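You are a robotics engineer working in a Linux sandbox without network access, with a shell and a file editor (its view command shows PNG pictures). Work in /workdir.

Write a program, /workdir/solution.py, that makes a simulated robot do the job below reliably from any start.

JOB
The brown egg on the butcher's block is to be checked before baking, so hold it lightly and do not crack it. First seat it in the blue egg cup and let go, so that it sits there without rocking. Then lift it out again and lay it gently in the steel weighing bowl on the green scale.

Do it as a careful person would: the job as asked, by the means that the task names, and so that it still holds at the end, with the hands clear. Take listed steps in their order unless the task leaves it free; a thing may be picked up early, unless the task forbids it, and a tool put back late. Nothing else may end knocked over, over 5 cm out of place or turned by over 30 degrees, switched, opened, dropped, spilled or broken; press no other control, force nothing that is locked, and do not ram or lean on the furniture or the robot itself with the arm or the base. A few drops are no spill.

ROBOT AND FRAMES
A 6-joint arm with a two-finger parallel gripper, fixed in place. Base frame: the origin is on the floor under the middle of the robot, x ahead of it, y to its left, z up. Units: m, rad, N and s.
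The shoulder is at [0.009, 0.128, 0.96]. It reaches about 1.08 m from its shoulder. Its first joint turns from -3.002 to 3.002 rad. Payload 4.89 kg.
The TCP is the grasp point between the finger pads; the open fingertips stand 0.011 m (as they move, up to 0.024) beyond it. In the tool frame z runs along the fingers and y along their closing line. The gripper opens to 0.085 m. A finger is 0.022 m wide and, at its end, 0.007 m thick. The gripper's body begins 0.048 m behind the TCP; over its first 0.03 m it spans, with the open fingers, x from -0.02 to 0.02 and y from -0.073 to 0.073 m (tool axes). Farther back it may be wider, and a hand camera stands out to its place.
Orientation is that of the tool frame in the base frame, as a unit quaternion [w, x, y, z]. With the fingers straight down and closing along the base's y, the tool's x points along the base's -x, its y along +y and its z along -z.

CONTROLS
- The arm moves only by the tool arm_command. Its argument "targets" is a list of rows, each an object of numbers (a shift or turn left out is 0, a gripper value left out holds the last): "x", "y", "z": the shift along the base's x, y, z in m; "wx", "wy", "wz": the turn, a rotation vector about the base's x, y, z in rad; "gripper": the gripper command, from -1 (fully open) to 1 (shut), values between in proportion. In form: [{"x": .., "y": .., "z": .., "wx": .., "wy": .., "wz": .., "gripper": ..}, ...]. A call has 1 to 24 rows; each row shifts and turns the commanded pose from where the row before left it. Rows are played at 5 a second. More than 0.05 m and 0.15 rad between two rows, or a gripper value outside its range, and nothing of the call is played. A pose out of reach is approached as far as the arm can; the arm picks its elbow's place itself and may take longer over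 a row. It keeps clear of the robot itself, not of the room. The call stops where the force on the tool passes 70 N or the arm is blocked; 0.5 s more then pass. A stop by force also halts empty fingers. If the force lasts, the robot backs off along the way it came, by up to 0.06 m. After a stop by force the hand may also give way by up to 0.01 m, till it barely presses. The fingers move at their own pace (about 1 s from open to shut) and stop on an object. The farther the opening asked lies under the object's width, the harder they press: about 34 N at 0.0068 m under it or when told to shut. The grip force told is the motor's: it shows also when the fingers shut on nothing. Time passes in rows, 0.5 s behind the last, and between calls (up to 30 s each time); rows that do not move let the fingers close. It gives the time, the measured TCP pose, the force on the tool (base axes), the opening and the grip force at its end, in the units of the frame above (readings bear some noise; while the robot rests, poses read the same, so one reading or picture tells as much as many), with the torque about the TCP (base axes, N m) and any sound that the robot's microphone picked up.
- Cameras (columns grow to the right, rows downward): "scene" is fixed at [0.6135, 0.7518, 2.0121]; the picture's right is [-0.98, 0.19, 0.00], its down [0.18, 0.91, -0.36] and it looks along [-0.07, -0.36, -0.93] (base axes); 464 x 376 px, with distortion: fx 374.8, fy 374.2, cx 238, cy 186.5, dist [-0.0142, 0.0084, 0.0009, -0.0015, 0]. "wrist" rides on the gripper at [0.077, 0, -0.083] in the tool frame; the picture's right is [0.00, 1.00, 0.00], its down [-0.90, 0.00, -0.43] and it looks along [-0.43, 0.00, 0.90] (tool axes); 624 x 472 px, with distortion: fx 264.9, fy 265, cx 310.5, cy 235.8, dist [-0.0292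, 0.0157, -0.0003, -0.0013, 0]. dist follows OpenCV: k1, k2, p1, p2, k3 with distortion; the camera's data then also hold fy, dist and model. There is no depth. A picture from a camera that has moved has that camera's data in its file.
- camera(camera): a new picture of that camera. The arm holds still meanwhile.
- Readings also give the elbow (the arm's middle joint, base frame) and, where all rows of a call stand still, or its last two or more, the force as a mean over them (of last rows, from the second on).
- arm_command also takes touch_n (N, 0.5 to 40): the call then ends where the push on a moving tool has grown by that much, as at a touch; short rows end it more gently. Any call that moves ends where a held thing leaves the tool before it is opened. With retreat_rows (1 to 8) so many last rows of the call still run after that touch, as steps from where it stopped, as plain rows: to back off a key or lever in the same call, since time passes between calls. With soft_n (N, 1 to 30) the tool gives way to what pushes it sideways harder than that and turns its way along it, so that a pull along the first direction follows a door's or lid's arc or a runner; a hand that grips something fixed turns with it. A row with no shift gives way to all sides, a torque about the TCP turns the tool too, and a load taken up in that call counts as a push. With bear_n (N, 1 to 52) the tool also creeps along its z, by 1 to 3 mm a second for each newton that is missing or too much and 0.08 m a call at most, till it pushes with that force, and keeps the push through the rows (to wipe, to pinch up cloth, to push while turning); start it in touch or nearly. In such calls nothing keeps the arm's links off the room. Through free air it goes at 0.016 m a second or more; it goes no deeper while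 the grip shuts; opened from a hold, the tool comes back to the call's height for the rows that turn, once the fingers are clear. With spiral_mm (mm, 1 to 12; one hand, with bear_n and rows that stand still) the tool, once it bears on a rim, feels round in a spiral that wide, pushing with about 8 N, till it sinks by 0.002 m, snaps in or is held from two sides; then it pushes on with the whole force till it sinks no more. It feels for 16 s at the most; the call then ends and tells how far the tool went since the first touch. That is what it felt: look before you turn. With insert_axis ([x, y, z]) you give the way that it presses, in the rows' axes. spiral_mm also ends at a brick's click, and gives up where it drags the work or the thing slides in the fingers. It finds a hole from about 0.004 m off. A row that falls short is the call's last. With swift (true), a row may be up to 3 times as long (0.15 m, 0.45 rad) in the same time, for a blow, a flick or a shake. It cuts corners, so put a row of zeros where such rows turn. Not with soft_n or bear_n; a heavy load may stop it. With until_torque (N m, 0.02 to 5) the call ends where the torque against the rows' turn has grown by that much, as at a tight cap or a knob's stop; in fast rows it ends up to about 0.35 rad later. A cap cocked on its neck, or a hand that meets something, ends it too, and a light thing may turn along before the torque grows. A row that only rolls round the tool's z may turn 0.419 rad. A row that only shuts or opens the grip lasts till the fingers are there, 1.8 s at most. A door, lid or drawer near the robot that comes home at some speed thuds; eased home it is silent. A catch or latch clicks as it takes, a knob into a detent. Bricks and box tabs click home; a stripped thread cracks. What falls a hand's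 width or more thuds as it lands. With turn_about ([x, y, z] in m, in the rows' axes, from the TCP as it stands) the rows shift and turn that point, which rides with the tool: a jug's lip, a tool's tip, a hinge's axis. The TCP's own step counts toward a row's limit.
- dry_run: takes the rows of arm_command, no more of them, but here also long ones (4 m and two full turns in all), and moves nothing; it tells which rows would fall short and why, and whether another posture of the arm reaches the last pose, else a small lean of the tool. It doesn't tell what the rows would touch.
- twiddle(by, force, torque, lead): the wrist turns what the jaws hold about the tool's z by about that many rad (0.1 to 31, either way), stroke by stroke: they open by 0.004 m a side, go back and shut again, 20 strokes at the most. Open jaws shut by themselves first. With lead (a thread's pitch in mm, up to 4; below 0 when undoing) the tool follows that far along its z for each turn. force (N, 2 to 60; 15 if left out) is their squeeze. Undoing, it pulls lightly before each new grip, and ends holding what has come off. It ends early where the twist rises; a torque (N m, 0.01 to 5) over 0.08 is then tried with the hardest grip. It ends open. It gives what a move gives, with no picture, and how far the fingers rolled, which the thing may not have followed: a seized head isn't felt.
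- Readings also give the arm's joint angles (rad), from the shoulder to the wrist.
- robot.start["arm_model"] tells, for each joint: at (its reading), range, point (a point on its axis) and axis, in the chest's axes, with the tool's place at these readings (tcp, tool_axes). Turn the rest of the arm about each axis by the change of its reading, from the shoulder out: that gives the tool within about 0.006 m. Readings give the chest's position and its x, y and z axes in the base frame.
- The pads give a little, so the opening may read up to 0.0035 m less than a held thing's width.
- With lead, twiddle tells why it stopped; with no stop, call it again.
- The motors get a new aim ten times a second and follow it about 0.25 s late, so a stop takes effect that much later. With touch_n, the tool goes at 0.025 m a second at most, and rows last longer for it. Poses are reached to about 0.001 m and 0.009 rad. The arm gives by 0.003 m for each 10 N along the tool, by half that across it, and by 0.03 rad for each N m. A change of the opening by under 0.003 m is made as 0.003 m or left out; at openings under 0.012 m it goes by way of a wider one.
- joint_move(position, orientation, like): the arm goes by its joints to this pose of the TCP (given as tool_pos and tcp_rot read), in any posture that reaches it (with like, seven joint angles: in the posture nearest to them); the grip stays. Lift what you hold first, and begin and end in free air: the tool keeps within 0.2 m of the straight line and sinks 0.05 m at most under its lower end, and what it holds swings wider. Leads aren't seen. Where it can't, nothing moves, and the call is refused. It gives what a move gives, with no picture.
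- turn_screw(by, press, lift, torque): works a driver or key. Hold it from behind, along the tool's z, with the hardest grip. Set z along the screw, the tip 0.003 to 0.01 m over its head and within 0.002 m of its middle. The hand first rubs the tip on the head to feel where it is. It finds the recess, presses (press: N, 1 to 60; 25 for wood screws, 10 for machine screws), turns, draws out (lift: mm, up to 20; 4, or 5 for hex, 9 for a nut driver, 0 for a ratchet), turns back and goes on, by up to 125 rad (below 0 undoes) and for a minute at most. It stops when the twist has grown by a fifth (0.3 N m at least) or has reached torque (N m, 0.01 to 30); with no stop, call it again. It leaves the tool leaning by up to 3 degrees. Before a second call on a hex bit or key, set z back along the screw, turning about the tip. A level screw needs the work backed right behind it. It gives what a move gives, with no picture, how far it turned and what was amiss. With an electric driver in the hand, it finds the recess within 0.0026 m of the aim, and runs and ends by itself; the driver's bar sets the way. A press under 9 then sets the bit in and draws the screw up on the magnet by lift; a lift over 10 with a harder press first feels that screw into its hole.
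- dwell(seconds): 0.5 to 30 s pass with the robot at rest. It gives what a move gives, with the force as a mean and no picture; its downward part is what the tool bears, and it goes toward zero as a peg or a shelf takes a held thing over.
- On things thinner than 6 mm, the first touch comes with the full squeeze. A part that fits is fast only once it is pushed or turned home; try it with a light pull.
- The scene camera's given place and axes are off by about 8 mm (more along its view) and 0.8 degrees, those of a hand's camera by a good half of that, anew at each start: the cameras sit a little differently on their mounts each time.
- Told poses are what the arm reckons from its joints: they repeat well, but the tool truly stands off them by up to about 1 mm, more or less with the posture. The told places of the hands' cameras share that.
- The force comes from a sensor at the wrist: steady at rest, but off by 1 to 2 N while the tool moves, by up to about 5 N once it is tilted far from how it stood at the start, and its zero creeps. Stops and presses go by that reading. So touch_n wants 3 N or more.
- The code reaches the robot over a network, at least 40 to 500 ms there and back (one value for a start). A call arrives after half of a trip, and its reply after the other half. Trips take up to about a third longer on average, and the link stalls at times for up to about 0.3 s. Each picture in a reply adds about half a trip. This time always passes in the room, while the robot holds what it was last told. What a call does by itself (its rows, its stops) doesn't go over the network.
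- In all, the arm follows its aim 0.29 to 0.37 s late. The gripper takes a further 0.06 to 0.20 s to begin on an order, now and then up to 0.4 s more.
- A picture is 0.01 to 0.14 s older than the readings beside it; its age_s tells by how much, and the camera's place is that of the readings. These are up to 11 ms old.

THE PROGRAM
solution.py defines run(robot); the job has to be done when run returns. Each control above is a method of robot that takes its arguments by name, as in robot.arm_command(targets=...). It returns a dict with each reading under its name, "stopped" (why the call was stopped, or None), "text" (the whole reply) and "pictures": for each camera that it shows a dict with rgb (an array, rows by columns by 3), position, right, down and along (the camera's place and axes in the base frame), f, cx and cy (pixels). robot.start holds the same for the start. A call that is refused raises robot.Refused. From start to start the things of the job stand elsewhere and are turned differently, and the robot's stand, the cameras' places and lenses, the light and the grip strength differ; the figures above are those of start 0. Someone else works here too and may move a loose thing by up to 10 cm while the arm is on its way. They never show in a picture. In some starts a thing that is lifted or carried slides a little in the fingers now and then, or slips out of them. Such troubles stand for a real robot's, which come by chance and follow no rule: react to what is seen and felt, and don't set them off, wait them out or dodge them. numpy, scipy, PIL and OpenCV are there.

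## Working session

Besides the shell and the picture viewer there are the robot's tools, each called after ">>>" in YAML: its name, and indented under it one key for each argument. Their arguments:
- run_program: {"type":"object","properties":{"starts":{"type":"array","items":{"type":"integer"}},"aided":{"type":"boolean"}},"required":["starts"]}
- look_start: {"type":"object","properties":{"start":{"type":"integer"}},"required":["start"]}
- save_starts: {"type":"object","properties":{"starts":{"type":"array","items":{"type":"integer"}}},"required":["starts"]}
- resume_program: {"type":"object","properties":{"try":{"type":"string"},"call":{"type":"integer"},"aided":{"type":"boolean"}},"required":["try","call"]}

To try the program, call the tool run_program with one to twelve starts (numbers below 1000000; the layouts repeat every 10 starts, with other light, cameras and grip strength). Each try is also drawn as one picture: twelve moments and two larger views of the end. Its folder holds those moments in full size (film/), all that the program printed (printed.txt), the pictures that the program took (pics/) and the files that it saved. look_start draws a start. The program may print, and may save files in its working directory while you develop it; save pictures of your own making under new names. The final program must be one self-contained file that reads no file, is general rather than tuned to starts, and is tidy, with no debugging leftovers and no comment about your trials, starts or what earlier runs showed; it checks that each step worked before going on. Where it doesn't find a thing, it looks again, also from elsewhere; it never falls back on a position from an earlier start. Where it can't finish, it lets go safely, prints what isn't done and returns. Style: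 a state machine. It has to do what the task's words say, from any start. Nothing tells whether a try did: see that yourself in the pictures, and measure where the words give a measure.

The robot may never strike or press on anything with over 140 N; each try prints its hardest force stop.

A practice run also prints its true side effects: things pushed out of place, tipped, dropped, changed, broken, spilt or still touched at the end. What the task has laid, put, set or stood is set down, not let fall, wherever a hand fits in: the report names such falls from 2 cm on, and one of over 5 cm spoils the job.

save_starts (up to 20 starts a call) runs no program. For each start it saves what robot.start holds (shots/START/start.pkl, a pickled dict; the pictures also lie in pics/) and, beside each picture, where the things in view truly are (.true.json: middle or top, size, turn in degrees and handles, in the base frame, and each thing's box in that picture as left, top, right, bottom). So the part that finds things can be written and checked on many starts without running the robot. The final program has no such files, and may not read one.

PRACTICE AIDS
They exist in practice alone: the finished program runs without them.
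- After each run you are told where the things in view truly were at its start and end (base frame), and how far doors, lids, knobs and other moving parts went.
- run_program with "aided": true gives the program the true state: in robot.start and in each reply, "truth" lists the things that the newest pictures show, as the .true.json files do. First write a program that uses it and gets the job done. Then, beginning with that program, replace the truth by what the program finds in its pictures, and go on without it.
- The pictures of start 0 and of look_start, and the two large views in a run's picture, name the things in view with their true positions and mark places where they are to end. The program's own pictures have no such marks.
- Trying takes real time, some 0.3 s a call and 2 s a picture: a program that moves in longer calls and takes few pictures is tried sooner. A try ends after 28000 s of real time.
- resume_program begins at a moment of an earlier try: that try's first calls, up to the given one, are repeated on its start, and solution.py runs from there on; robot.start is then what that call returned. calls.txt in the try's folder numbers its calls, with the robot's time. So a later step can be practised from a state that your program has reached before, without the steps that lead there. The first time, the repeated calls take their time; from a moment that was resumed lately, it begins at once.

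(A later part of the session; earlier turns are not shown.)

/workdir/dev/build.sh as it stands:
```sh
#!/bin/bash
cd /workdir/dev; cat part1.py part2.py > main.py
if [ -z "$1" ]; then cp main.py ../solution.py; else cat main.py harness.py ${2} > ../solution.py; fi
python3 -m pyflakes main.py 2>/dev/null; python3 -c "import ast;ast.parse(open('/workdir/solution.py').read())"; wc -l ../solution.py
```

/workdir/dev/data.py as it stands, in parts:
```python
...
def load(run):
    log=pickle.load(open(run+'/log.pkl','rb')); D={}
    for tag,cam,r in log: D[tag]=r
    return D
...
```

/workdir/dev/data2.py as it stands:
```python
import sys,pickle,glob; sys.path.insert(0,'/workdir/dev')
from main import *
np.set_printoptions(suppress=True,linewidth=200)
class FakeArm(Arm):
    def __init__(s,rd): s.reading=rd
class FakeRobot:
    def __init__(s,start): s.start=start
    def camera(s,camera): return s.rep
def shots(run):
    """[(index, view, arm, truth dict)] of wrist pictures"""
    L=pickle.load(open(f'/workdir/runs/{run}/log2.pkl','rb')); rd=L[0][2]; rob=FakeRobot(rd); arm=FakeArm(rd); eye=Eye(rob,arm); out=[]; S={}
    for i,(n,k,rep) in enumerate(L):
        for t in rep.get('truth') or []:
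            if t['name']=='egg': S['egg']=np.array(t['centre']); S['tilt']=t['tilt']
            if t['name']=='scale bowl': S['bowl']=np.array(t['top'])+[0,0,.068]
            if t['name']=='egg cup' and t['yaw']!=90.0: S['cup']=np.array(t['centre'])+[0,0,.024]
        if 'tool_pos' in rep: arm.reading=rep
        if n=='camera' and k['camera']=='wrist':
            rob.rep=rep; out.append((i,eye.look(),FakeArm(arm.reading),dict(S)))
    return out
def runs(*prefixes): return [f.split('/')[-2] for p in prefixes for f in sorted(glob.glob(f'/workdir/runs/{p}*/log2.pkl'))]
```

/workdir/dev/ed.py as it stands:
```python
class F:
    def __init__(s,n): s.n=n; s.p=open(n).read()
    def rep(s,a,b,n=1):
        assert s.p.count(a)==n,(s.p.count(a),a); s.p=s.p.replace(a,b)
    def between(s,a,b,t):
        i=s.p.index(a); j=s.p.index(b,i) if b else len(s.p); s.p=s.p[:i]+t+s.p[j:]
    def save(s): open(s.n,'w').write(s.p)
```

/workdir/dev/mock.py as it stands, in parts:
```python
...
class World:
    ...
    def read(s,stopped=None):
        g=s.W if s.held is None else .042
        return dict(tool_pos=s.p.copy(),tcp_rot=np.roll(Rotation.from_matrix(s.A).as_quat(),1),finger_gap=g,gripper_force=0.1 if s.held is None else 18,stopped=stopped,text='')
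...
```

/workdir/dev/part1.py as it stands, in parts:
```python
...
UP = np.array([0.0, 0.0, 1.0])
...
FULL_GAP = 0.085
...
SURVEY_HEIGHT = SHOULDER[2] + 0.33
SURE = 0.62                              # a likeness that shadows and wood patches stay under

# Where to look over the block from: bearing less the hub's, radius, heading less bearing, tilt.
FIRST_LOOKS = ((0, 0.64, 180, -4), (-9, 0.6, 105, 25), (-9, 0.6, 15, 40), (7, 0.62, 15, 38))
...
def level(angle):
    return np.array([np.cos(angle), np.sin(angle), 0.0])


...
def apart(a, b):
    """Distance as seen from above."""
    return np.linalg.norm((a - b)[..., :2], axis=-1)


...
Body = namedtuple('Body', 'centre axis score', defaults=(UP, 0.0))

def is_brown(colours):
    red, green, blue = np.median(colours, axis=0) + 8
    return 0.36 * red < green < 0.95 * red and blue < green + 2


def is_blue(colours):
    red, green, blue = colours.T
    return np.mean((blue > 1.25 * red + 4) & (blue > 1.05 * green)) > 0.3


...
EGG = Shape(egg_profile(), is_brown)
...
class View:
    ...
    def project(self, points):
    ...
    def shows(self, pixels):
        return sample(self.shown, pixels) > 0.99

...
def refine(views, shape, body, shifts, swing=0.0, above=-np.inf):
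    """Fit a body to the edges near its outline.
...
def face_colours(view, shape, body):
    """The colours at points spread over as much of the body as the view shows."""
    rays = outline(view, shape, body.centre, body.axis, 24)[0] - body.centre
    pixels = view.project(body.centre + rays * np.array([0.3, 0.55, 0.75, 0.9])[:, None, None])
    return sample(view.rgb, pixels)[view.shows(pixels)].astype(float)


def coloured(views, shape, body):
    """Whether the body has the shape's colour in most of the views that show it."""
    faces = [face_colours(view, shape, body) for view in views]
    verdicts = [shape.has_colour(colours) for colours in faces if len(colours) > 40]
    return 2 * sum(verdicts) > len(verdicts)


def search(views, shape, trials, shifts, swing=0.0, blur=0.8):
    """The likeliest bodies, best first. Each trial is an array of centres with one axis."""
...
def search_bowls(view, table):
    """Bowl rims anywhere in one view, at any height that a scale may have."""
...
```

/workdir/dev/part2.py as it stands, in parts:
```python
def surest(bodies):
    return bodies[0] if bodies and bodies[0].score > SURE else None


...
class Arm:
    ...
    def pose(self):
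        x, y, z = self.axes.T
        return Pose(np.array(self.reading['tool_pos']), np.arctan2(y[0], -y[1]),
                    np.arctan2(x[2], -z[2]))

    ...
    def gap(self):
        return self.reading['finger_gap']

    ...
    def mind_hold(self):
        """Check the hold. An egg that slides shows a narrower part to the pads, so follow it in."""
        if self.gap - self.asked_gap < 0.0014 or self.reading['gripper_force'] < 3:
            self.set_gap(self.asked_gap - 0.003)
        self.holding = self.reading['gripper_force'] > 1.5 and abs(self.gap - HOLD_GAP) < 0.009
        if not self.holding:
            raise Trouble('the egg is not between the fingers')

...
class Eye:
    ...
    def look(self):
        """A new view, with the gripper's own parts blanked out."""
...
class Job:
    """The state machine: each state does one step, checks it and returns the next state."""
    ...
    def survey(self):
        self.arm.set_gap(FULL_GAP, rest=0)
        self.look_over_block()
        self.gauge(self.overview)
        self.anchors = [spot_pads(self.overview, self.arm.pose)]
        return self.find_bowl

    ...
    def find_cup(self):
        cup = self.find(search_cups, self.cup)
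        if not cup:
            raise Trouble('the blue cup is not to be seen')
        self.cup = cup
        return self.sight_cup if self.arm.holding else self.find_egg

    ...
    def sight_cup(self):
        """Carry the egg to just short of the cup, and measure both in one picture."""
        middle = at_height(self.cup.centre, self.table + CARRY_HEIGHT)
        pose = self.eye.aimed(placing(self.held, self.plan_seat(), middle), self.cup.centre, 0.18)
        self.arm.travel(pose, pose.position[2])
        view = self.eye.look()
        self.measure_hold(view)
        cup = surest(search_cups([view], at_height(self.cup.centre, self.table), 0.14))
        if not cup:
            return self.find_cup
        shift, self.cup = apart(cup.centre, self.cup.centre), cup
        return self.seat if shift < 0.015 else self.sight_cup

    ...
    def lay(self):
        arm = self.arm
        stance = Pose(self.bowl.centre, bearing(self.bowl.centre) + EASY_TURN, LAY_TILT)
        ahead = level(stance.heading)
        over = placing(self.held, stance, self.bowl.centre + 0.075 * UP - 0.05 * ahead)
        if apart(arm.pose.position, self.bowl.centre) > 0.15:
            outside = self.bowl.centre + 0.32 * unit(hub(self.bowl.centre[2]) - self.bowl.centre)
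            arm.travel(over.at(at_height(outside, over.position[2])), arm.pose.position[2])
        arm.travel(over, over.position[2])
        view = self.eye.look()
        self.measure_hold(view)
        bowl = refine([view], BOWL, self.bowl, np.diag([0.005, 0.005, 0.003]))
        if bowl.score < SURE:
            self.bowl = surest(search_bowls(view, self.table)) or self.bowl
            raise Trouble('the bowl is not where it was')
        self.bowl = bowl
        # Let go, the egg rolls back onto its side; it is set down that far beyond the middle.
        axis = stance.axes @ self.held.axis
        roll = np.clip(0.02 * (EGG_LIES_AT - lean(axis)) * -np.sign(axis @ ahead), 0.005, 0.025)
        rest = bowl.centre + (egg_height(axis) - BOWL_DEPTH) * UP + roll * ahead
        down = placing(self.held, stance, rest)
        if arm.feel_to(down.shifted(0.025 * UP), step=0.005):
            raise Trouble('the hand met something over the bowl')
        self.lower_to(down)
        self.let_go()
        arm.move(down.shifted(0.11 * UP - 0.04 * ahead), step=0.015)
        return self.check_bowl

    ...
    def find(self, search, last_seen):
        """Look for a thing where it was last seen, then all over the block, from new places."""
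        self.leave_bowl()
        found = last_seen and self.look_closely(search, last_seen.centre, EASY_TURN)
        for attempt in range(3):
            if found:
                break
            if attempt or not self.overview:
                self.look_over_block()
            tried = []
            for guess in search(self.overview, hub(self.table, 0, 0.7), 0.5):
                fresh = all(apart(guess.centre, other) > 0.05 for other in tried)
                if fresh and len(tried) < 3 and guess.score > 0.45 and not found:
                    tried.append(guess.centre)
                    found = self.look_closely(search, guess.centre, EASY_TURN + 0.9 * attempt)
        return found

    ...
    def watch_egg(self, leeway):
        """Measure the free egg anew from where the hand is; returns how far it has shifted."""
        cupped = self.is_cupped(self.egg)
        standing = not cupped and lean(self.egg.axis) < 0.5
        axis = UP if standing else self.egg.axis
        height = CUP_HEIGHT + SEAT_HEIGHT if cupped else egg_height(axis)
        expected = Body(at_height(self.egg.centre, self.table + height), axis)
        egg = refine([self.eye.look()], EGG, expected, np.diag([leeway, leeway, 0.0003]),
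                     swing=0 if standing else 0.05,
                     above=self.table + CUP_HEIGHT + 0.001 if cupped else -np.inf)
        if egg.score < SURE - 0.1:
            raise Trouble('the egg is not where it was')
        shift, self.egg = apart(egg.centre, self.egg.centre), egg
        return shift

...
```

View /tmp/lay.png

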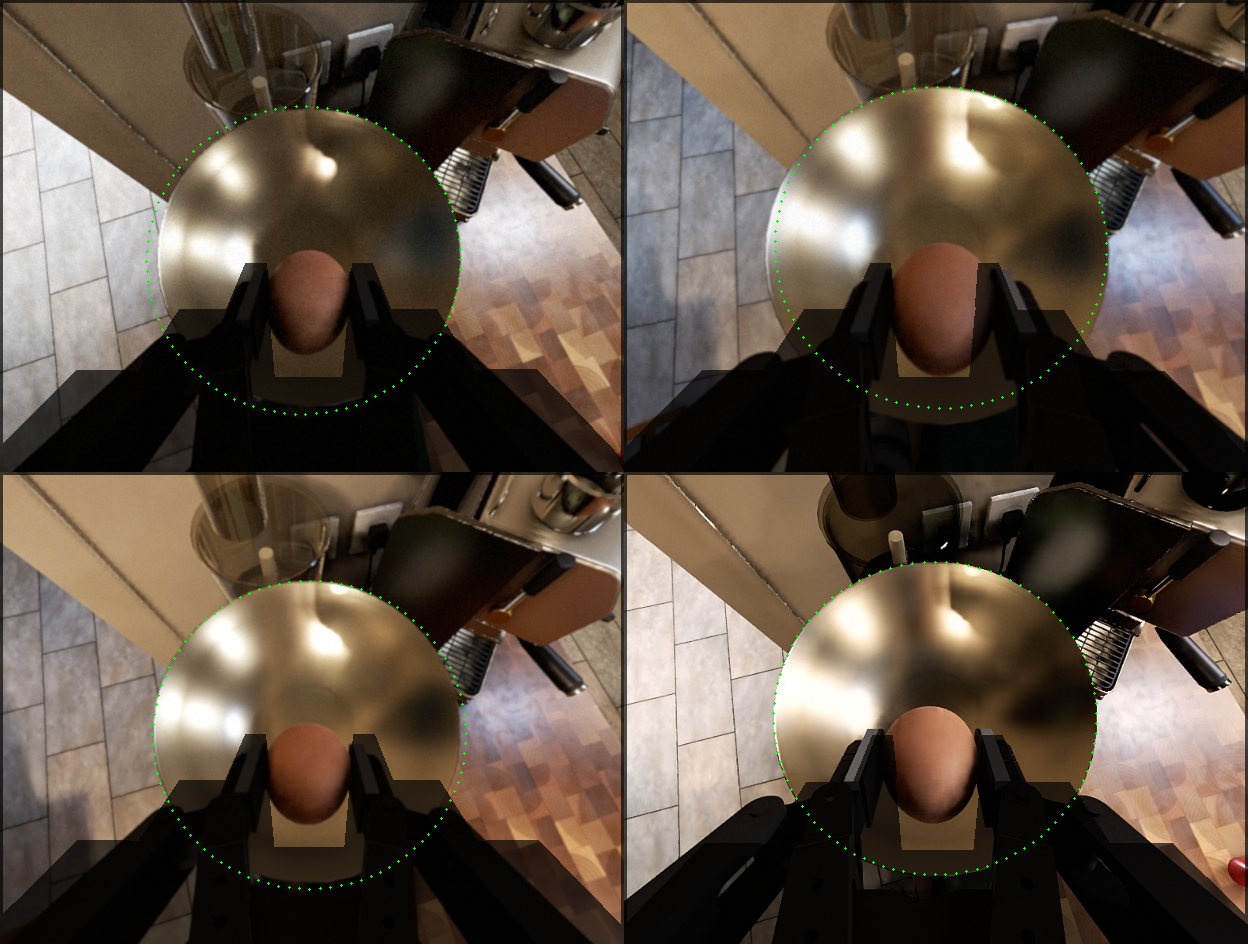

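```bash
cd /workdir/dev; grep -H " > watch_egg " ../runs/01[1234]_*/out.txt | grep -E "egg\[\[[^]]*\] sc0\.(5|6|7[0-4])" | cut -c1-200; echo;  grep -H " > find_egg " ../runs/01[1234]_*/out.txt | grep -E "egg\[\[[^]]*\] sc0\.(5|6|7[0-6])" | cut -c1-200; echo; grep -H " > measure_hold " ../runs/01[1234]_*/out.txt | grep -E "egg\[\[[^]]*\] sc0\.(5|6|7[0-6])" | cut -c1-200; cat t_false.py | head -50
```

```text
../runs/012_start60/out.txt: > watch_egg table 0.9192 egg[[-0.3  0.6 -0.1] sc0.72 lean0] cup[[-0.6  1.1 -1.7] sc0.89 lean0]  held None true egg [0.939 0.489 0.948] 0
../runs/013_start84/out.txt: > watch_egg table 0.9186 egg[[-0.3  0.7  0.4] sc0.74 lean99] cup[[-0.8  0.3 -0.9] sc0.94 lean0]  held [ 3.5 -0.1 11.3] true egg [0.709 0.201 0.939] 98
../runs/013_start84/out.txt: > watch_egg table 0.9186 egg[[-0.5  0.5 -0.5] sc0.57 lean13] cup[[ 2.1 -0.7 -1.1] sc0.91 lean0]  held [-0.8  0.3 16. ] true egg [0.745 0.421 0.979] 13
../runs/013_start84/out.txt: > watch_egg table 0.9186 egg[[-0.3  0.5 -0.5] sc0.62 lean13] cup[[ 2.1 -0.7 -1.1] sc0.91 lean0]  held [-0.8  0.3 16. ] true egg [0.745 0.421 0.979] 13
../runs/013_start89/out.txt: > watch_egg table 0.9203 egg[[1.3 1.8 1. ] sc0.61 lean12] cup[[0.7 0.4 0.2] sc0.95 lean0]  held [ 0.8  0.1 16.3] true egg [0.713 0.094 0.979] 7
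../runs/013_start89/out.txt: > watch_egg table 0.9203 egg[[1.4 1.8 1. ] sc0.60 lean12] cup[[0.7 0.4 0.2] sc0.95 lean0]  held [ 0.8  0.1 16.3] true egg [0.713 0.094 0.979] 7
../runs/013_start93/out.txt: > watch_egg table 0.919 egg[[ 4464.9  1222.2 60919.5] sc0.62 lean0] cup[[ 0.1  0.4 -1.5] sc0.93 lean0]  held [ 0.6 -0.  10.1] true egg [ -3.703  -0.902 -59.972] 8
../runs/013_start93/out.txt: > watch_egg table 0.919 egg[[ 4465.5  1222.5 60919.4] sc0.59 lean0] cup[[ 0.1  0.4 -1.5] sc0.93 lean0]  held [ 0.6 -0.  10.1] true egg [ -3.703  -0.902 -59.972] 8
../runs/013_start93/out.txt: > watch_egg table 0.919 egg[[ 4385.6  1316.6 60951. ] sc0.59 lean5] cup[[ 0.8  1.1 -1.3] sc0.94 lean0]  held [ 0.1 -0.9 10.4] true egg [ -3.703  -0.902 -59.972] 8
../runs/014_start250007/out.txt: > watch_egg table 0.9182 egg[[-0.8 -0.5 -1.3] sc0.73 lean0] cup[[-0.4 -1.1 -2.6] sc0.90 lean0]  held None true egg [0.646 0.295 0.948] 0
../runs/014_start250007/out.txt: > watch_egg table 0.9182 egg[[-0.6 -0.3 -0.8] sc0.73 lean4] cup[[-1.7 -0.7 -1.8] sc0.00 lean0]  held [ 2.2 -0.9 12.9] true egg [0.932 0.205 0.979] 5

../runs/011_start52/out.txt: > find_egg table 0.9216 egg[[ 1.5 -0.9  2.3] sc0.75 lean4] cup[[ 0.9 -1.3  1.2] sc0.94 lean0]  held None true egg [0.692 0.492 0.948] 0
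../runs/011_start55/out.txt: > find_egg table 0.9195 egg[[-1.2  0.5  0.1] sc0.72 lean2] cup[[-1.5 -0.6 -0.5] sc0.91 lean0]  held None true egg [0.88  0.326 0.948] 0
../runs/012_start60/out.txt: > find_egg table 0.9192 egg[[-0.5  0.9 -0.2] sc0.69 lean2] cup[[-0.6  1.1 -1.7] sc0.89 lean0]  held None true egg [0.939 0.489 0.948] 0
../runs/014_start5502/out.txt: > find_egg table 0.9182 egg[[ 0.2  0.2 -1.3] sc0.74 lean2] cup[[-0.5 -0.1 -2.1] sc0.96 lean0]  held None true egg [0.692 0.492 0.948] 0
../runs/014_start90015/out.txt: > find_egg table 0.9186 egg[[-0.1 -0.3 -0.9] sc0.73 lean0] cup[[-0.2 -1.1 -1.1] sc0.91 lean0]  held None true egg [0.88  0.326 0.948] 0

../runs/011_start50/out.txt: > measure_hold table 0.9183 egg[[-1.9 -0.6 -2.9] sc0.69 lean57] cup[[-0.1  2.4 -1.7] sc0.91 lean0]  held [-4.6 -0.7 15.8] true egg [0.749 0.207 0.975] 57
../runs/011_start52/out.txt: > measure_hold table 0.9216 egg[[ 1.6 -0.4  2.9] sc0.75 lean42] cup[[3.1 0.8 1.6] sc0.00 lean0]  held [-1.3  1.3 11.4] true egg [0.409 0.567 1.281] 41
../runs/012_start66/out.txt: > measure_hold table 0.9192 egg[[0.  0.4 0.2] sc0.76 lean1] cup[[-0.6  0.3 -0.5] sc0.97 lean0]  held [-0.2  0.2 10.4] true egg [0.511 0.004 1.019] 0
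../runs/013_start106/out.txt: > measure_hold table 0.9194 egg[[1.8 1.  1.8] sc0.71 lean1] cup[[-0.  -0.1  0.3] sc0.95 lean0]  held [ 1.5 -0.5  9. ] true egg [ 0.514 -0.003  1.019] 6
../runs/013_start84/out.txt: > measure_hold table 0.9186 egg[[ 1.1  0.3 -3.8] sc0.64 lean38] cup[[ 0.7 -0.5 -1.4] sc0.00 lean0]  held [-2.5  0.4 16.1] true egg [0.459 0.619 1.281] 37
from t_p1 import *; from mont import mont
ims=[]
def crop(v,b,shape=EGG,S=130):
    px=v.project(outline(v,shape,b.centre,b.axis,24)[0]); m=px.mean(0); s=S/(3.4*np.linalg.norm(px-m,axis=1).mean())
    im=cv2.warpAffine(v.rgb[:,:,::-1],np.array([[s,0,S/2-s*m[0]],[0,s,S/2-s*m[1]]]),(S,S),flags=cv2.INTER_CUBIC)
    for p in (px-m)*s+S/2: cv2.circle(im,tuple(np.round(p).astype(int).tolist()),1,(0,255,0),-1)
    cv2.putText(im,'%.2f'%b.score,(2,12),0,.45,(0,255,255)); return im
if __name__=='__main__':
  for r in RUNS[:3]+RUNS[8:12]+RUNS[16:18]:
    D=load(r); x=cal[r]; m=x[:6]
    e=np.array(truth(D['start'],'egg')['centre'])
    V=[gv(D,k,m) for k in('s0','s1','s2')]; hub=np.array([.7,.2,x[6]])
    L=search_eggs(V,hub,.5); bad=[b for b in L if np.linalg.norm(b.centre-e)>.025]
    for b in (L[0],bad[0]): ims+=[crop(v,b) for v in V]
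    v=gv(D,'e0',m); L=search_eggs([v],at_height(e,x[6]),.13); bad=[b for b in L if np.linalg.norm(b.centre-e)>.025]
    ims+=[crop(v,b) for b in (L[0],bad[0],bad[-1])]
  mont(ims,9,'/workdir/v/m.png')
```

```bash
cd /workdir/dev; cat > t_watch.py <<'EOF'
from data2 import *
import re
rng=np.random.default_rng(0)
allf={'stand':[],'cup':[],'empty':[]}
for run in runs('012','014'):
    t=open(f'/workdir/runs/{run}/out.txt').read()
    sh={s[0]:s for s in shots(run)}
    i=int(re.search(r'== pick_up\n(?:.*\n)*?\s+(\d+) pic wrist',t).group(1))
    _,v,arm,S=sh[i]
    for _ in range(25):
        p=S['egg']+rng.uniform(0.04,0.09)*level(rng.uniform(0,6.3))
        b=refine([v],EGG,Body(p),np.diag([.006,.006,.0003]))
        if v.shows(v.project(b.centre[None])[None]).all(): allf['stand'].append((round(float(b.score),2),coloured([v],EGG,b)))
        b=refine([v],EGG,Body(p+0.032*UP),np.diag([.006,.006,.0003]),swing=.05,above=0.969)
        if v.shows(v.project(b.centre[None])[None]).all(): allf['cup'].append((round(float(b.score),2),coloured([v],EGG,b)))
    # empty cup, close view
    i=int(re.search(r'== find_cup\n(?:.*\n)*?\s+(\d+) pic wrist',t).group(1))
    _,v,arm,S=sh[i]
    if 'cup' in S:
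        b=refine([v],EGG,Body(S['cup']+0.012*UP),np.diag([.006,.006,.0003]),swing=.05,above=0.969)
        allf['empty'].append((round(float(b.score),2),coloured([v],EGG,b)))
for k,x in allf.items(): print(k,len(x),sorted(x)[::-1][:17])
EOF
python3 t_watch.py
```

```text
stand 332 [(0.4, np.True_), (0.36, np.True_), (0.35, np.False_), (0.34, np.True_), (0.31, np.True_), (0.31, np.True_), (0.29, np.True_), (0.29, np.False_), (0.28, np.True_), (0.28, np.True_), (0.28, np.True_), (0.28, np.True_), (0.28, np.True_), (0.27, np.True_), (0.26, np.True_), (0.26, np.True_), (0.26, np.True_)]
cup 291 [(0.33, np.True_), (0.32, np.True_), (0.31, np.True_), (0.31, np.True_), (0.28, np.True_), (0.28, np.True_), (0.28, np.True_), (0.26, np.True_), (0.26, np.True_), (0.26, np.True_), (0.25, np.True_), (0.25, np.True_), (0.23, np.True_), (0.23, np.True_), (0.22, np.True_), (0.22, np.True_), (0.22, np.True_)]
empty 17 [(0.96, np.False_), (0.96, np.False_), (0.96, np.False_), (0.95, np.False_), (0.94, np.False_), (0.94, np.False_), (0.94, np.False_), (0.94, np.False_), (0.93, np.False_), (0.93, np.False_), (0.91, np.False_), (0.91, np.False_), (0.91, np.False_), (0.91, np.False_), (0.91, np.False_), (0.89, np.False_), (0.89, np.False_)]
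```

```bash
cd /workdir/dev; cat > t_watch2.py <<'EOF'
from data2 import *
import re
for run in runs('011','012','013','014'):
    t=open(f'/workdir/runs/{run}/out.txt').read()
    sh={s[0]:s for s in shots(run)}; out=[]
    for i in re.findall(r'\s+(\d+) pic wrist\n > watch_egg',t):
        _,v,arm,S=sh[int(i)]
        if S['egg'][2]<0: continue
        cupped=S['egg'][2]>.97
        b=refine([v],EGG,Body(S['egg']),np.diag([.004,.004,.001]),swing=.05,above=0.969 if cupped else -np.inf)
        c=face_colours(v,EGG,b); r,g,bl=np.median(c,0)+8
        out.append('%s%d %.2f/%.2f%s'%('c' if cupped else 's',len(c),g/r,bl/g,'' if coloured([v],EGG,b) else ' NO'))
    print(run,' | '.join(out))
EOF
python3 t_watch2.py
```

```text
011_start50 s96 0.73/0.82 | s96 0.70/0.86
011_start52 s96 0.79/0.86 | s96 0.75/0.87 | c96 0.77/0.86 | c96 0.77/0.84 | c96 0.77/0.85 | c96 0.76/0.88
011_start53 s96 0.67/0.73 | s96 0.64/0.75 | c96 0.62/0.71 | c96 0.60/0.72 | c96 0.58/0.67 | c96 0.58/0.73
011_start55 s96 0.70/0.81 | s96 0.71/0.87 | c96 0.66/0.77 | c96 0.66/0.79 | c96 0.79/0.89 | c96 0.81/0.91
011_start56 
012_start60 s96 0.86/0.91 | s96 0.84/0.89 | c96 0.82/0.87 | c96 0.82/0.86 | c96 0.87/0.92 | c96 0.86/0.91
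012_start61 s96 0.72/0.82 | s96 0.71/0.84 | c96 0.76/0.90 | c96 0.77/0.90 | c96 0.76/0.89 | c96 0.76/0.90
012_start64 s96 0.78/0.77 | s96 0.74/0.81 | c96 0.79/0.86 | c96 0.79/0.85 | c96 0.80/0.85 | c96 0.78/0.86
012_start66 s96 0.63/0.75 | s96 0.59/0.74 | c96 0.62/0.73 | c96 0.62/0.72 | c96 0.62/0.72 | c96 0.62/0.75
012_start67 s96 0.67/0.78 | s96 0.66/0.80 | c96 0.73/0.83 | c96 0.73/0.82 | c96 0.74/0.81 | c96 0.72/0.83 | c96 0.67/0.70 | c96 0.66/0.72 | c96 0.73/0.81 | c96 0.72/0.83
012_start68 s96 0.71/0.80 | s96 0.72/0.81 | c96 0.64/0.78 | c96 0.64/0.79 | c96 0.65/0.78 | c96 0.64/0.83
012_start69 s96 0.70/0.80 | s96 0.67/0.78 | c96 0.76/0.80 | c96 0.76/0.80 | c96 0.75/0.81 | c96 0.70/0.81
013_start106 s96 0.77/0.83 | s96 0.75/0.84 | c96 0.73/0.77 | c96 0.73/0.77 | c96 0.73/0.77 | c96 0.71/0.77 | c96 0.73/0.72 | c96 0.74/0.71 | c96 0.74/0.75 | c96 0.70/0.78
013_start111 s96 0.79/0.81 | s96 0.75/0.82 | c96 0.80/0.85 | c96 0.80/0.85 | c96 0.80/0.85 | c96 0.79/0.85 | s96 0.73/0.82 | s96 0.67/0.81 | s96 0.71/0.80 | s96 0.70/0.79 | s96 0.71/0.80 | s96 0.66/0.77
013_start84 s96 0.72/0.83 | s96 0.72/0.83 | s96 0.69/0.75 | s96 0.62/0.72 | s96 0.69/0.79 | s96 0.65/0.81 | c96 0.52/0.58 | c96 0.54/0.56 | c96 0.75/0.87 | c96 0.76/0.87
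013_start89 s96 0.63/0.73 | s96 0.63/0.77 | s96 0.56/0.62 | s96 0.48/0.44 | s96 0.59/0.68 | s96 0.59/0.67 | c96 0.60/0.74 | c96 0.60/0.74 | c96 0.63/0.72 | c96 0.61/0.71
013_start93 s96 0.65/0.79 | s96 0.63/0.77
014_start1200 s96 0.80/0.84 | s96 0.77/0.83 | c96 0.76/0.80 | c96 0.76/0.80 | c96 0.79/0.86 | c96 0.78/0.85
014_start250007 s96 0.75/0.82 | s96 0.72/0.82 | c96 0.66/0.76 | c96 0.66/0.73 | c96 0.86/0.90 | c96 0.84/0.90
014_start31411 s96 0.73/0.86 | s96 0.72/0.91 | c96 0.74/0.90 | c96 0.73/0.91 | c96 0.74/0.90 | c96 0.75/0.92
014_start4416 s96 0.83/0.83 | s96 0.81/0.82 | c96 0.78/0.79 | c96 0.78/0.80 | c96 0.78/0.79 | c96 0.75/0.77
014_start5502 s96 0.77/0.82 | s96 0.75/0.81 | c96 0.76/0.78 | c96 0.76/0.78 | c96 0.76/0.79 | c96 0.74/0.80
014_start618 s96 0.68/0.83 | s96 0.68/0.83 | c96 0.64/0.79 | c96 0.64/0.80 | c96 0.65/0.83 | c96 0.65/0.87
014_start77003 s96 0.68/0.78 | s96 0.65/0.78 | c96 0.64/0.74 | c96 0.64/0.75 | c96 0.64/0.74 | c96 0.62/0.82
014_start804 s96 0.63/0.69 | s96 0.61/0.69 | c96 0.61/0.69 | c96 0.61/0.71 | c96 0.61/0.69 | c96 0.62/0.72
014_start90015 s96 0.97/0.95 NO | s96 0.97/0.95 NO | c96 0.96/0.92 NO | c96 0.95/0.93 NO | c96 0.96/0.93 NO | c96 0.94/0.92
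014_start999999 s96 0.79/0.85 | s96 0.75/0.86 | c96 0.76/0.80 | c96 0.76/0.79 | c96 0.76/0.80 | c96 0.73/0.83
```

```bash
cd /workdir/dev; cat > /tmp/v.py <<'EOF'
from data2 import *
sh=shots('014_start90015')
for i,v,arm,S in sh:
    b=refine([v],EGG,Body(S['egg']),np.diag([.004,.004,.001]),swing=.05)
    c=face_colours(v,EGG,b)
    print(i,len(c),np.median(c,0) if len(c) else '',round(b.score,2),np.median(v.rgb.reshape(-1,3),0))
ims=[sh[k][1].rgb for k in (3,6,7,11)]
cv2.imwrite('/tmp/a.png',np.vstack([np.hstack(ims[:2]),np.hstack(ims[2:])])[...,::-1])
EOF
cp /tmp/v.py t_v.py; python3 t_v.py
```

```text
4 96 [183. 140. 105.] 0.68 [127. 108.  84.]
8 96 [135.   94.5  69.5] 0.69 [119. 104.  90.]
10 96 [119.   84.   59.5] 0.68 [121. 107.  92.]
12 96 [147.5 108.5  87.5] 0.72 [122. 107.  91.]
16 74 [155.  114.   78.5] 0.44 [112. 111.  95.]
19 77 [164. 132. 100.] 0.64 [115. 105.  92.]
21 96 [155.5 130.5 107. ] 0.68 [118. 105.  92.]
24 96 [189. 183. 173.] 0.84 [137. 117.  94.]
28 96 [201.5 196.  186.5] 0.57 [150. 127. 103.]
37 86 [199.5 184.5 170. ] 0.47 [148. 135. 111.]
40 88 [204.  194.5 178.5] 0.78 [148. 136. 113.]
48 96 [196.  188.  172.5] 0.82 [142. 130. 110.]
50 96 [177.  168.5 156.5] 0.82 [128. 117.  99.]
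52 96 [191. 184. 170.] 0.82 [139. 127. 107.]
56 96 [182.  171.5 157. ] 0.76 [136. 122. 101.]
70 86 [122.   90.5  70. ] 0.78 [102.  99.  82.]
79 96 [158.5 130.  106. ] 0.62 [101.  96.  74.]
81 96 [175. 144. 118.] 0.62 [113. 108.  83.]
```

View /tmp/a.png

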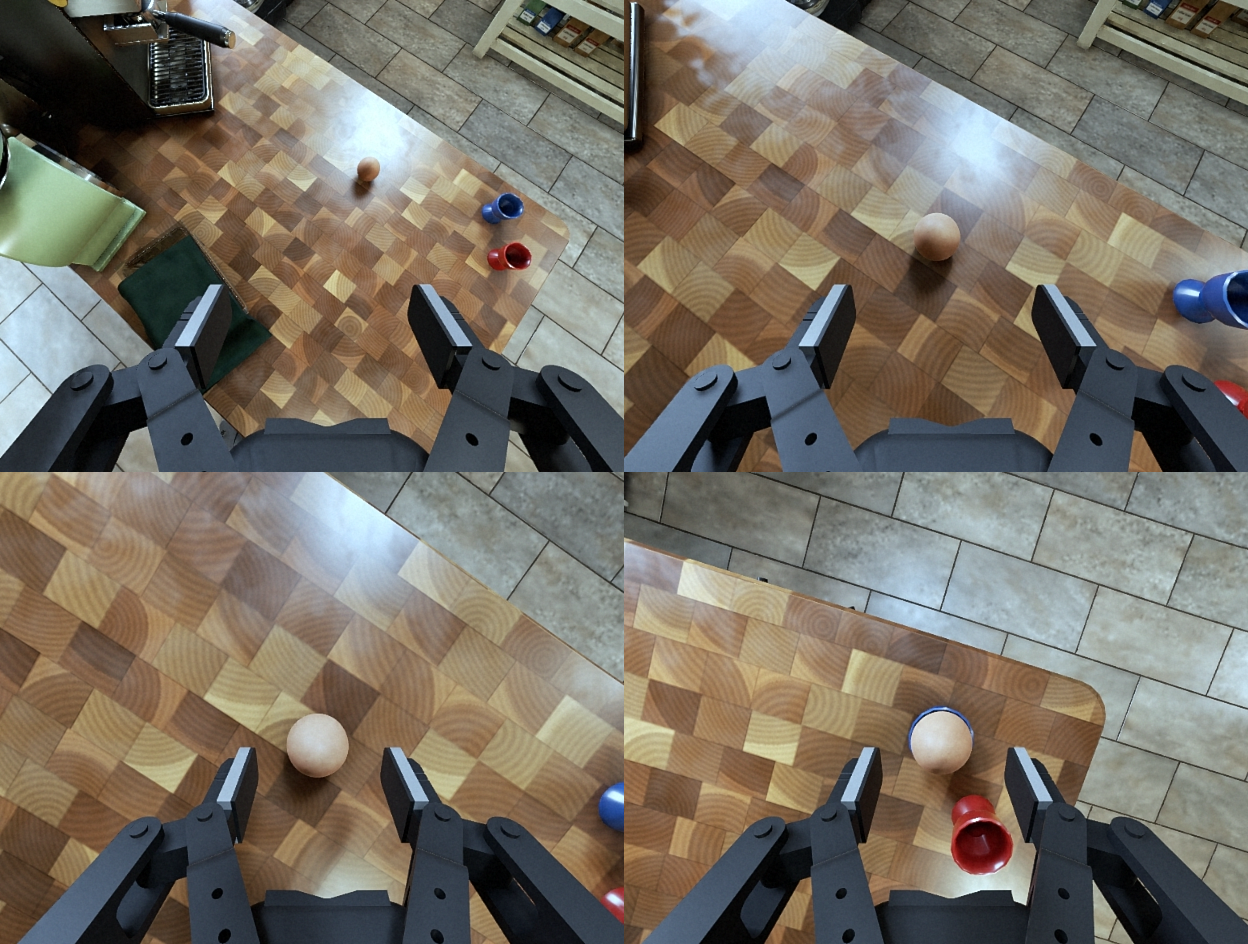

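```bash
cd /workdir/dev; cat > t_col.py <<'EOF'
from data2 import *
import re
sh=shots('014_start90015'); v=sh[7][1]; print(v.rgb[250:305:6,318]); 
E=[];C=[];ims=[]
for run in runs('011','012','013','014'):
    L=pickle.load(open(f'/workdir/runs/{run}/log2.pkl','rb'))
    other=[t for n,k,rep in L for t in rep.get('truth') or [] if t['name']=='egg cup' and t['yaw']==90.0]
    for i,v,arm,S in shots(run):
        if 'cup' not in S or S['egg'][2]<0: continue
        if apart(S['egg'],S['cup'])>0.07 and np.linalg.norm(v.place-S['cup'])<.3:
            b=refine([v],EGG,Body(S['cup']+0.012*UP),np.diag([.006,.006,.0003]),swing=.05,above=0.969)
            c=face_colours(v,EGG,b)
            if len(c)>40 and b.score>.45: C.append((np.median(c,0),np.mean((c[:,2]>1.25*c[:,0]+4)&(c[:,2]>1.05*c[:,1])),b.score))
        if apart(S['egg'],S['cup'])<0.004 and S['egg'][2]<.985:
            b=refine([v],EGG,Body(S['egg']),np.diag([.004,.004,.0003]),swing=.05,above=0.969)
            c=face_colours(v,EGG,b)
            if len(c)>40: E.append((np.median(c,0),np.mean((c[:,2]>1.25*c[:,0]+4)&(c[:,2]>1.05*c[:,1])),b.score))
    if other:
        p=np.array(other[0]['centre']); v=shots(run)[3][1]; px=v.project(p).round().astype(int)
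        if 25<px[0]<600 and 25<px[1]<440: ims.append(cv2.resize(v.rgb[px[1]-25:px[1]+25,px[0]-25:px[0]+25],(100,100)))
for n,X in(('egg',E),('cup',C)):
    m=np.array([x[0] for x in X])+8; print(n,len(X),'b/r',np.percentile(m[:,2]/m[:,0],[0,5,50,95,100]).round(2),'bluefrac',np.percentile([x[1] for x in X],[0,5,50,95,100]).round(2))
cv2.imwrite('/tmp/a.png',np.hstack(ims[:14])[...,::-1])
EOF
python3 t_col.py
```

```text
[[199 199 193]
 [202 205 202]
 [204 210 208]
 [203 205 205]
 [201 206 209]
 [194 195 190]
 [178 172 159]
 [163 143 123]
 [137 106  85]
 [108  77  56]]
egg 106 b/r [0.3  0.42 0.59 0.78 0.89] bluefrac [0.   0.   0.   0.08 0.1 ]
cup 44 b/r [0.8  1.45 2.34 3.86 4.  ] bluefrac [0.49 0.52 0.76 1.   1.  ]
```

View /tmp/a.png

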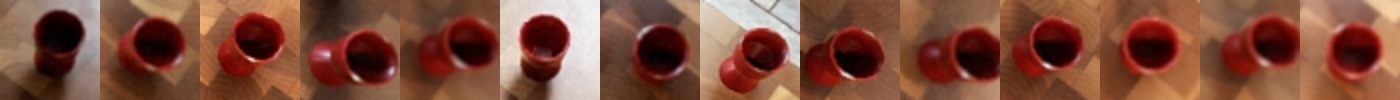

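```bash
cd /workdir/dev; cat > /tmp/e2.py <<'EOF'
import sys; sys.path.insert(0,'/workdir/dev')
from ed import F
f=F('part1.py')
f.rep("""SURE = 0.62                              # a likeness that shadows and wood patches stay under
""","""SURE = 0.62                              # a likeness that shadows and wood patches stay under
LIKELY = 0.45                            # enough for a thing that is where it was expected
""")
f.rep("""def is_brown(colours):
    red, green, blue = np.median(colours, axis=0) + 8
    return 0.36 * red < green < 0.95 * red and blue < green + 2
""","""def is_brown(colours):
    \"\"\"Brown, or nearly white where glare washes the brown out.\"\"\"
    red, green, blue = np.median(colours, axis=0) + 8
    return (0.36 * red < green < 0.95 * red and blue < green + 2) or min(red, green, blue) > 170
""")
f.rep("""    return np.mean((blue > 1.25 * red + 4) & (blue > 1.05 * green)) > 0.3
""","""    return np.sum((blue > 1.25 * red + 4) & (blue > 1.05 * green)) > 0.3 * len(colours)
""")
f.save()
f=F('part2.py')
f.rep("""        if bowl.score < SURE:
            self.bowl = surest(search_bowls(view, self.table)) or self.bowl
            raise""","""        if bowl.score < LIKELY:
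            self.bowl = next((other for other in search_bowls(view, self.table)
                              if other.score > LIKELY and apart(other.centre, bowl.centre) < 0.15),
                             self.bowl)
            raise""")
f.rep("guess.score > 0.45 and","guess.score > LIKELY and")
f.rep("""        egg = refine([self.eye.look()], EGG, expected, np.diag([leeway, leeway, 0.0003]),
""","""        view = self.eye.look()
        egg = refine([view], EGG, expected, np.diag([leeway, leeway, 0.0003]),
""")
f.rep("""        if egg.score < SURE - 0.1:
""","""        if egg.score < LIKELY or is_blue(face_colours(view, EGG, egg)):
""")
f.save()
EOF
python3 /tmp/e2.py; ./build.sh h
cat > replay.py <<'EOF'
"""replay.py RUNPREFIX [variant...]: feed logged replies (with altered pictures) to the Job"""
import sys,pickle,copy,io,contextlib,time
from data2 import *
import main
VAR={'none':{},
 'cool':dict(gain=(.88,1,1.14)),'warm':dict(gain=(1.14,1,.86)),'green':dict(gain=(.94,1.08,.94)),'pink':dict(gain=(1.05,.92,1.05)),
 'dark':dict(gain=(.6,.6,.6),noise=3),'bright':dict(gain=(1.35,1.35,1.35)),'blur':dict(blur=1.0,noise=2),'noisy':dict(noise=7)}
def alter(rgb,gain=(1,1,1),blur=0,noise=0):
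    x=rgb.astype(np.float32)*gain
    if blur: x=cv2.GaussianBlur(x,(0,0),blur)
    if noise: x=x+np.random.default_rng(int(rgb[::50,::50].sum())).normal(0,noise,x.shape)
    return np.clip(x,0,255).astype(np.uint8)
class Div(Exception): pass
class Rob:
    class Refused(Exception): pass
    def __init__(s,L,var):
        s.L,s.var,s.i=L,var,0; s.start=L[0][2]; s.S={}; s.rd=s.start; s.note(s.start); s.goal=None; s.dev=[]
    def note(s,rep):
        for t in rep.get('truth') or []:
            if t['name']=='egg': s.S['egg']=np.array(t['centre'])
            if t['name']=='scale bowl': s.S['bowl']=np.array(t['top'])+[0,0,.068]
            if t['name']=='egg cup' and t['yaw']!=90.0: s.S['cup']=np.array(t['centre'])+[0,0,.024]
    def camera(s,camera):
        # jump to next logged picture
        j=s.i+1
        while j<len(s.L) and s.L[j][0]!='camera': j+=1
        if j>=len(s.L) or s.L[j][1]['camera']!=camera: raise Div(f'extra picture after {s.i}')
        rd=[r for n,k,r in s.L[:j] if 'tool_pos' in r][-1]
        d=np.linalg.norm(np.array(rd['tool_pos'])-s.rd['tool_pos']); a=2*np.arccos(min(1,abs(np.dot(rd['tcp_rot'],s.rd['tcp_rot']))))
        if camera=='wrist' and (d>0.03): raise Div(f'other pose at {j}: {d:.3f} {a:.2f}')
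        s.rd=dict(rd); s.job.arm.reading=s.rd; s.i=j
        for n,k,r in s.L[:j+1]: s.note(r)
        p=dict(s.L[j][2]['pictures'][camera]); p['rgb']=alter(p['rgb'],**s.var)
        return {'pictures':{camera:p}}
    def dwell(s,seconds): return s.rd
    def arm_command(s,targets,**o):
        rd=dict(s.rd); p=np.array(rd['tool_pos']); R=Rotation.from_quat(np.roll(rd['tcp_rot'],-1)); rd['stopped']=None
        for r in targets:
            p=p+[r.get(k,0) for k in 'xyz']; R=Rotation.from_rotvec([r.get(k,0) for k in('wx','wy','wz')])*R
            if 'gripper' in r:
                W=(1-r['gripper'])*FULL_GAP/2; rd['finger_gap']=max(W,.042); rd['gripper_force']=18 if W<.042 else 0
        if o and len(targets)>12 and s.job.arm.holding and np.linalg.norm(p-rd['tool_pos'])<.022: p=p+[0,0,.012]; rd['stopped']='touch'
        rd['tool_pos']=p.tolist(); rd['tcp_rot']=np.roll(R.as_quat(),1).tolist(); s.rd=rd; return rd
def replay(run,name):
    L=pickle.load(open(f'/workdir/runs/{run}/log2.pkl','rb')); rob=Rob(L,VAR[name]); job=rob.job=Job(rob); out=[]
    def wrap(n,k):
        f=getattr(job,n)
        def g(*a,**kw):
            r=f(*a,**kw); b=getattr(job,k)
            if b is not None and k in rob.S and b.score: out.append((k[0]+n[0],b.score,1000*np.linalg.norm(b.centre-rob.S[k])))
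            return r
        g.__name__=n; setattr(job,n,g)
    for n,k in(('find_bowl','bowl'),('find_cup','cup'),('find_egg','egg'),('watch_egg','egg'),('measure_hold','egg'),('sight_cup','cup'),('lay','bowl')): wrap(n,k)
    buf=io.StringIO()
    with contextlib.redirect_stdout(buf):
        try: job.run()
        except Div as e: print('DIV',e)
    keys=list(dict.fromkeys(o[0] for o in out))
    msg=buf.getvalue().strip().replace('\n',' | '); msg='ok' if msg.startswith('Done') else msg
    print(run[4:],name,' '.join('%s %.2f/%.0f'%(k,min(o[1] for o in out if o[0]==k),max(o[2] for o in out if o[0]==k)) for k in keys),msg,flush=True)
if __name__=='__main__':
    for run in runs(*sys.argv[1].split(',')):
        for name in sys.argv[2:] or ['none']: replay(run,name)
EOF
time python3 replay.py 014_start1200,014_start804,014_start90015 none
```

```text
1166 ../solution.py
start1200 none bf 0.79/2 cf 0.94/2 ef 0.80/1 ew 0.82/2 em 0.86/1 cs 0.95/2 bl 0.72/1 ok
start804 none bf 0.83/2 cf 0.94/2 ef 0.92/0 ew 0.76/2 em 0.80/2 cs 0.94/2 bl 0.72/1 ok
start90015 none bf 0.78/3 cf 0.91/2 ef 0.73/1 ew 0.81/1 em 0.86/1 cs 0.95/2 bl 0.68/2 ok
real	0m43.865s
user	0m52.480s
sys	0m1.332s
```

```bash
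cd /workdir/dev; export OMP_NUM_THREADS=1 OPENBLAS_NUM_THREADS=1; python3 replay.py 014 cool dark blur green > /tmp/r1.txt 2>&1 & python3 replay.py 014 warm bright noisy pink > /tmp/r2.txt 2>&1; wait; cat /tmp/r1.txt /tmp/r2.txt | sort -k2,2 -s
```

```text
Still running in the background as job /tmp/bash_jobs.1000/9c02cf27740e (pid 4510).
```

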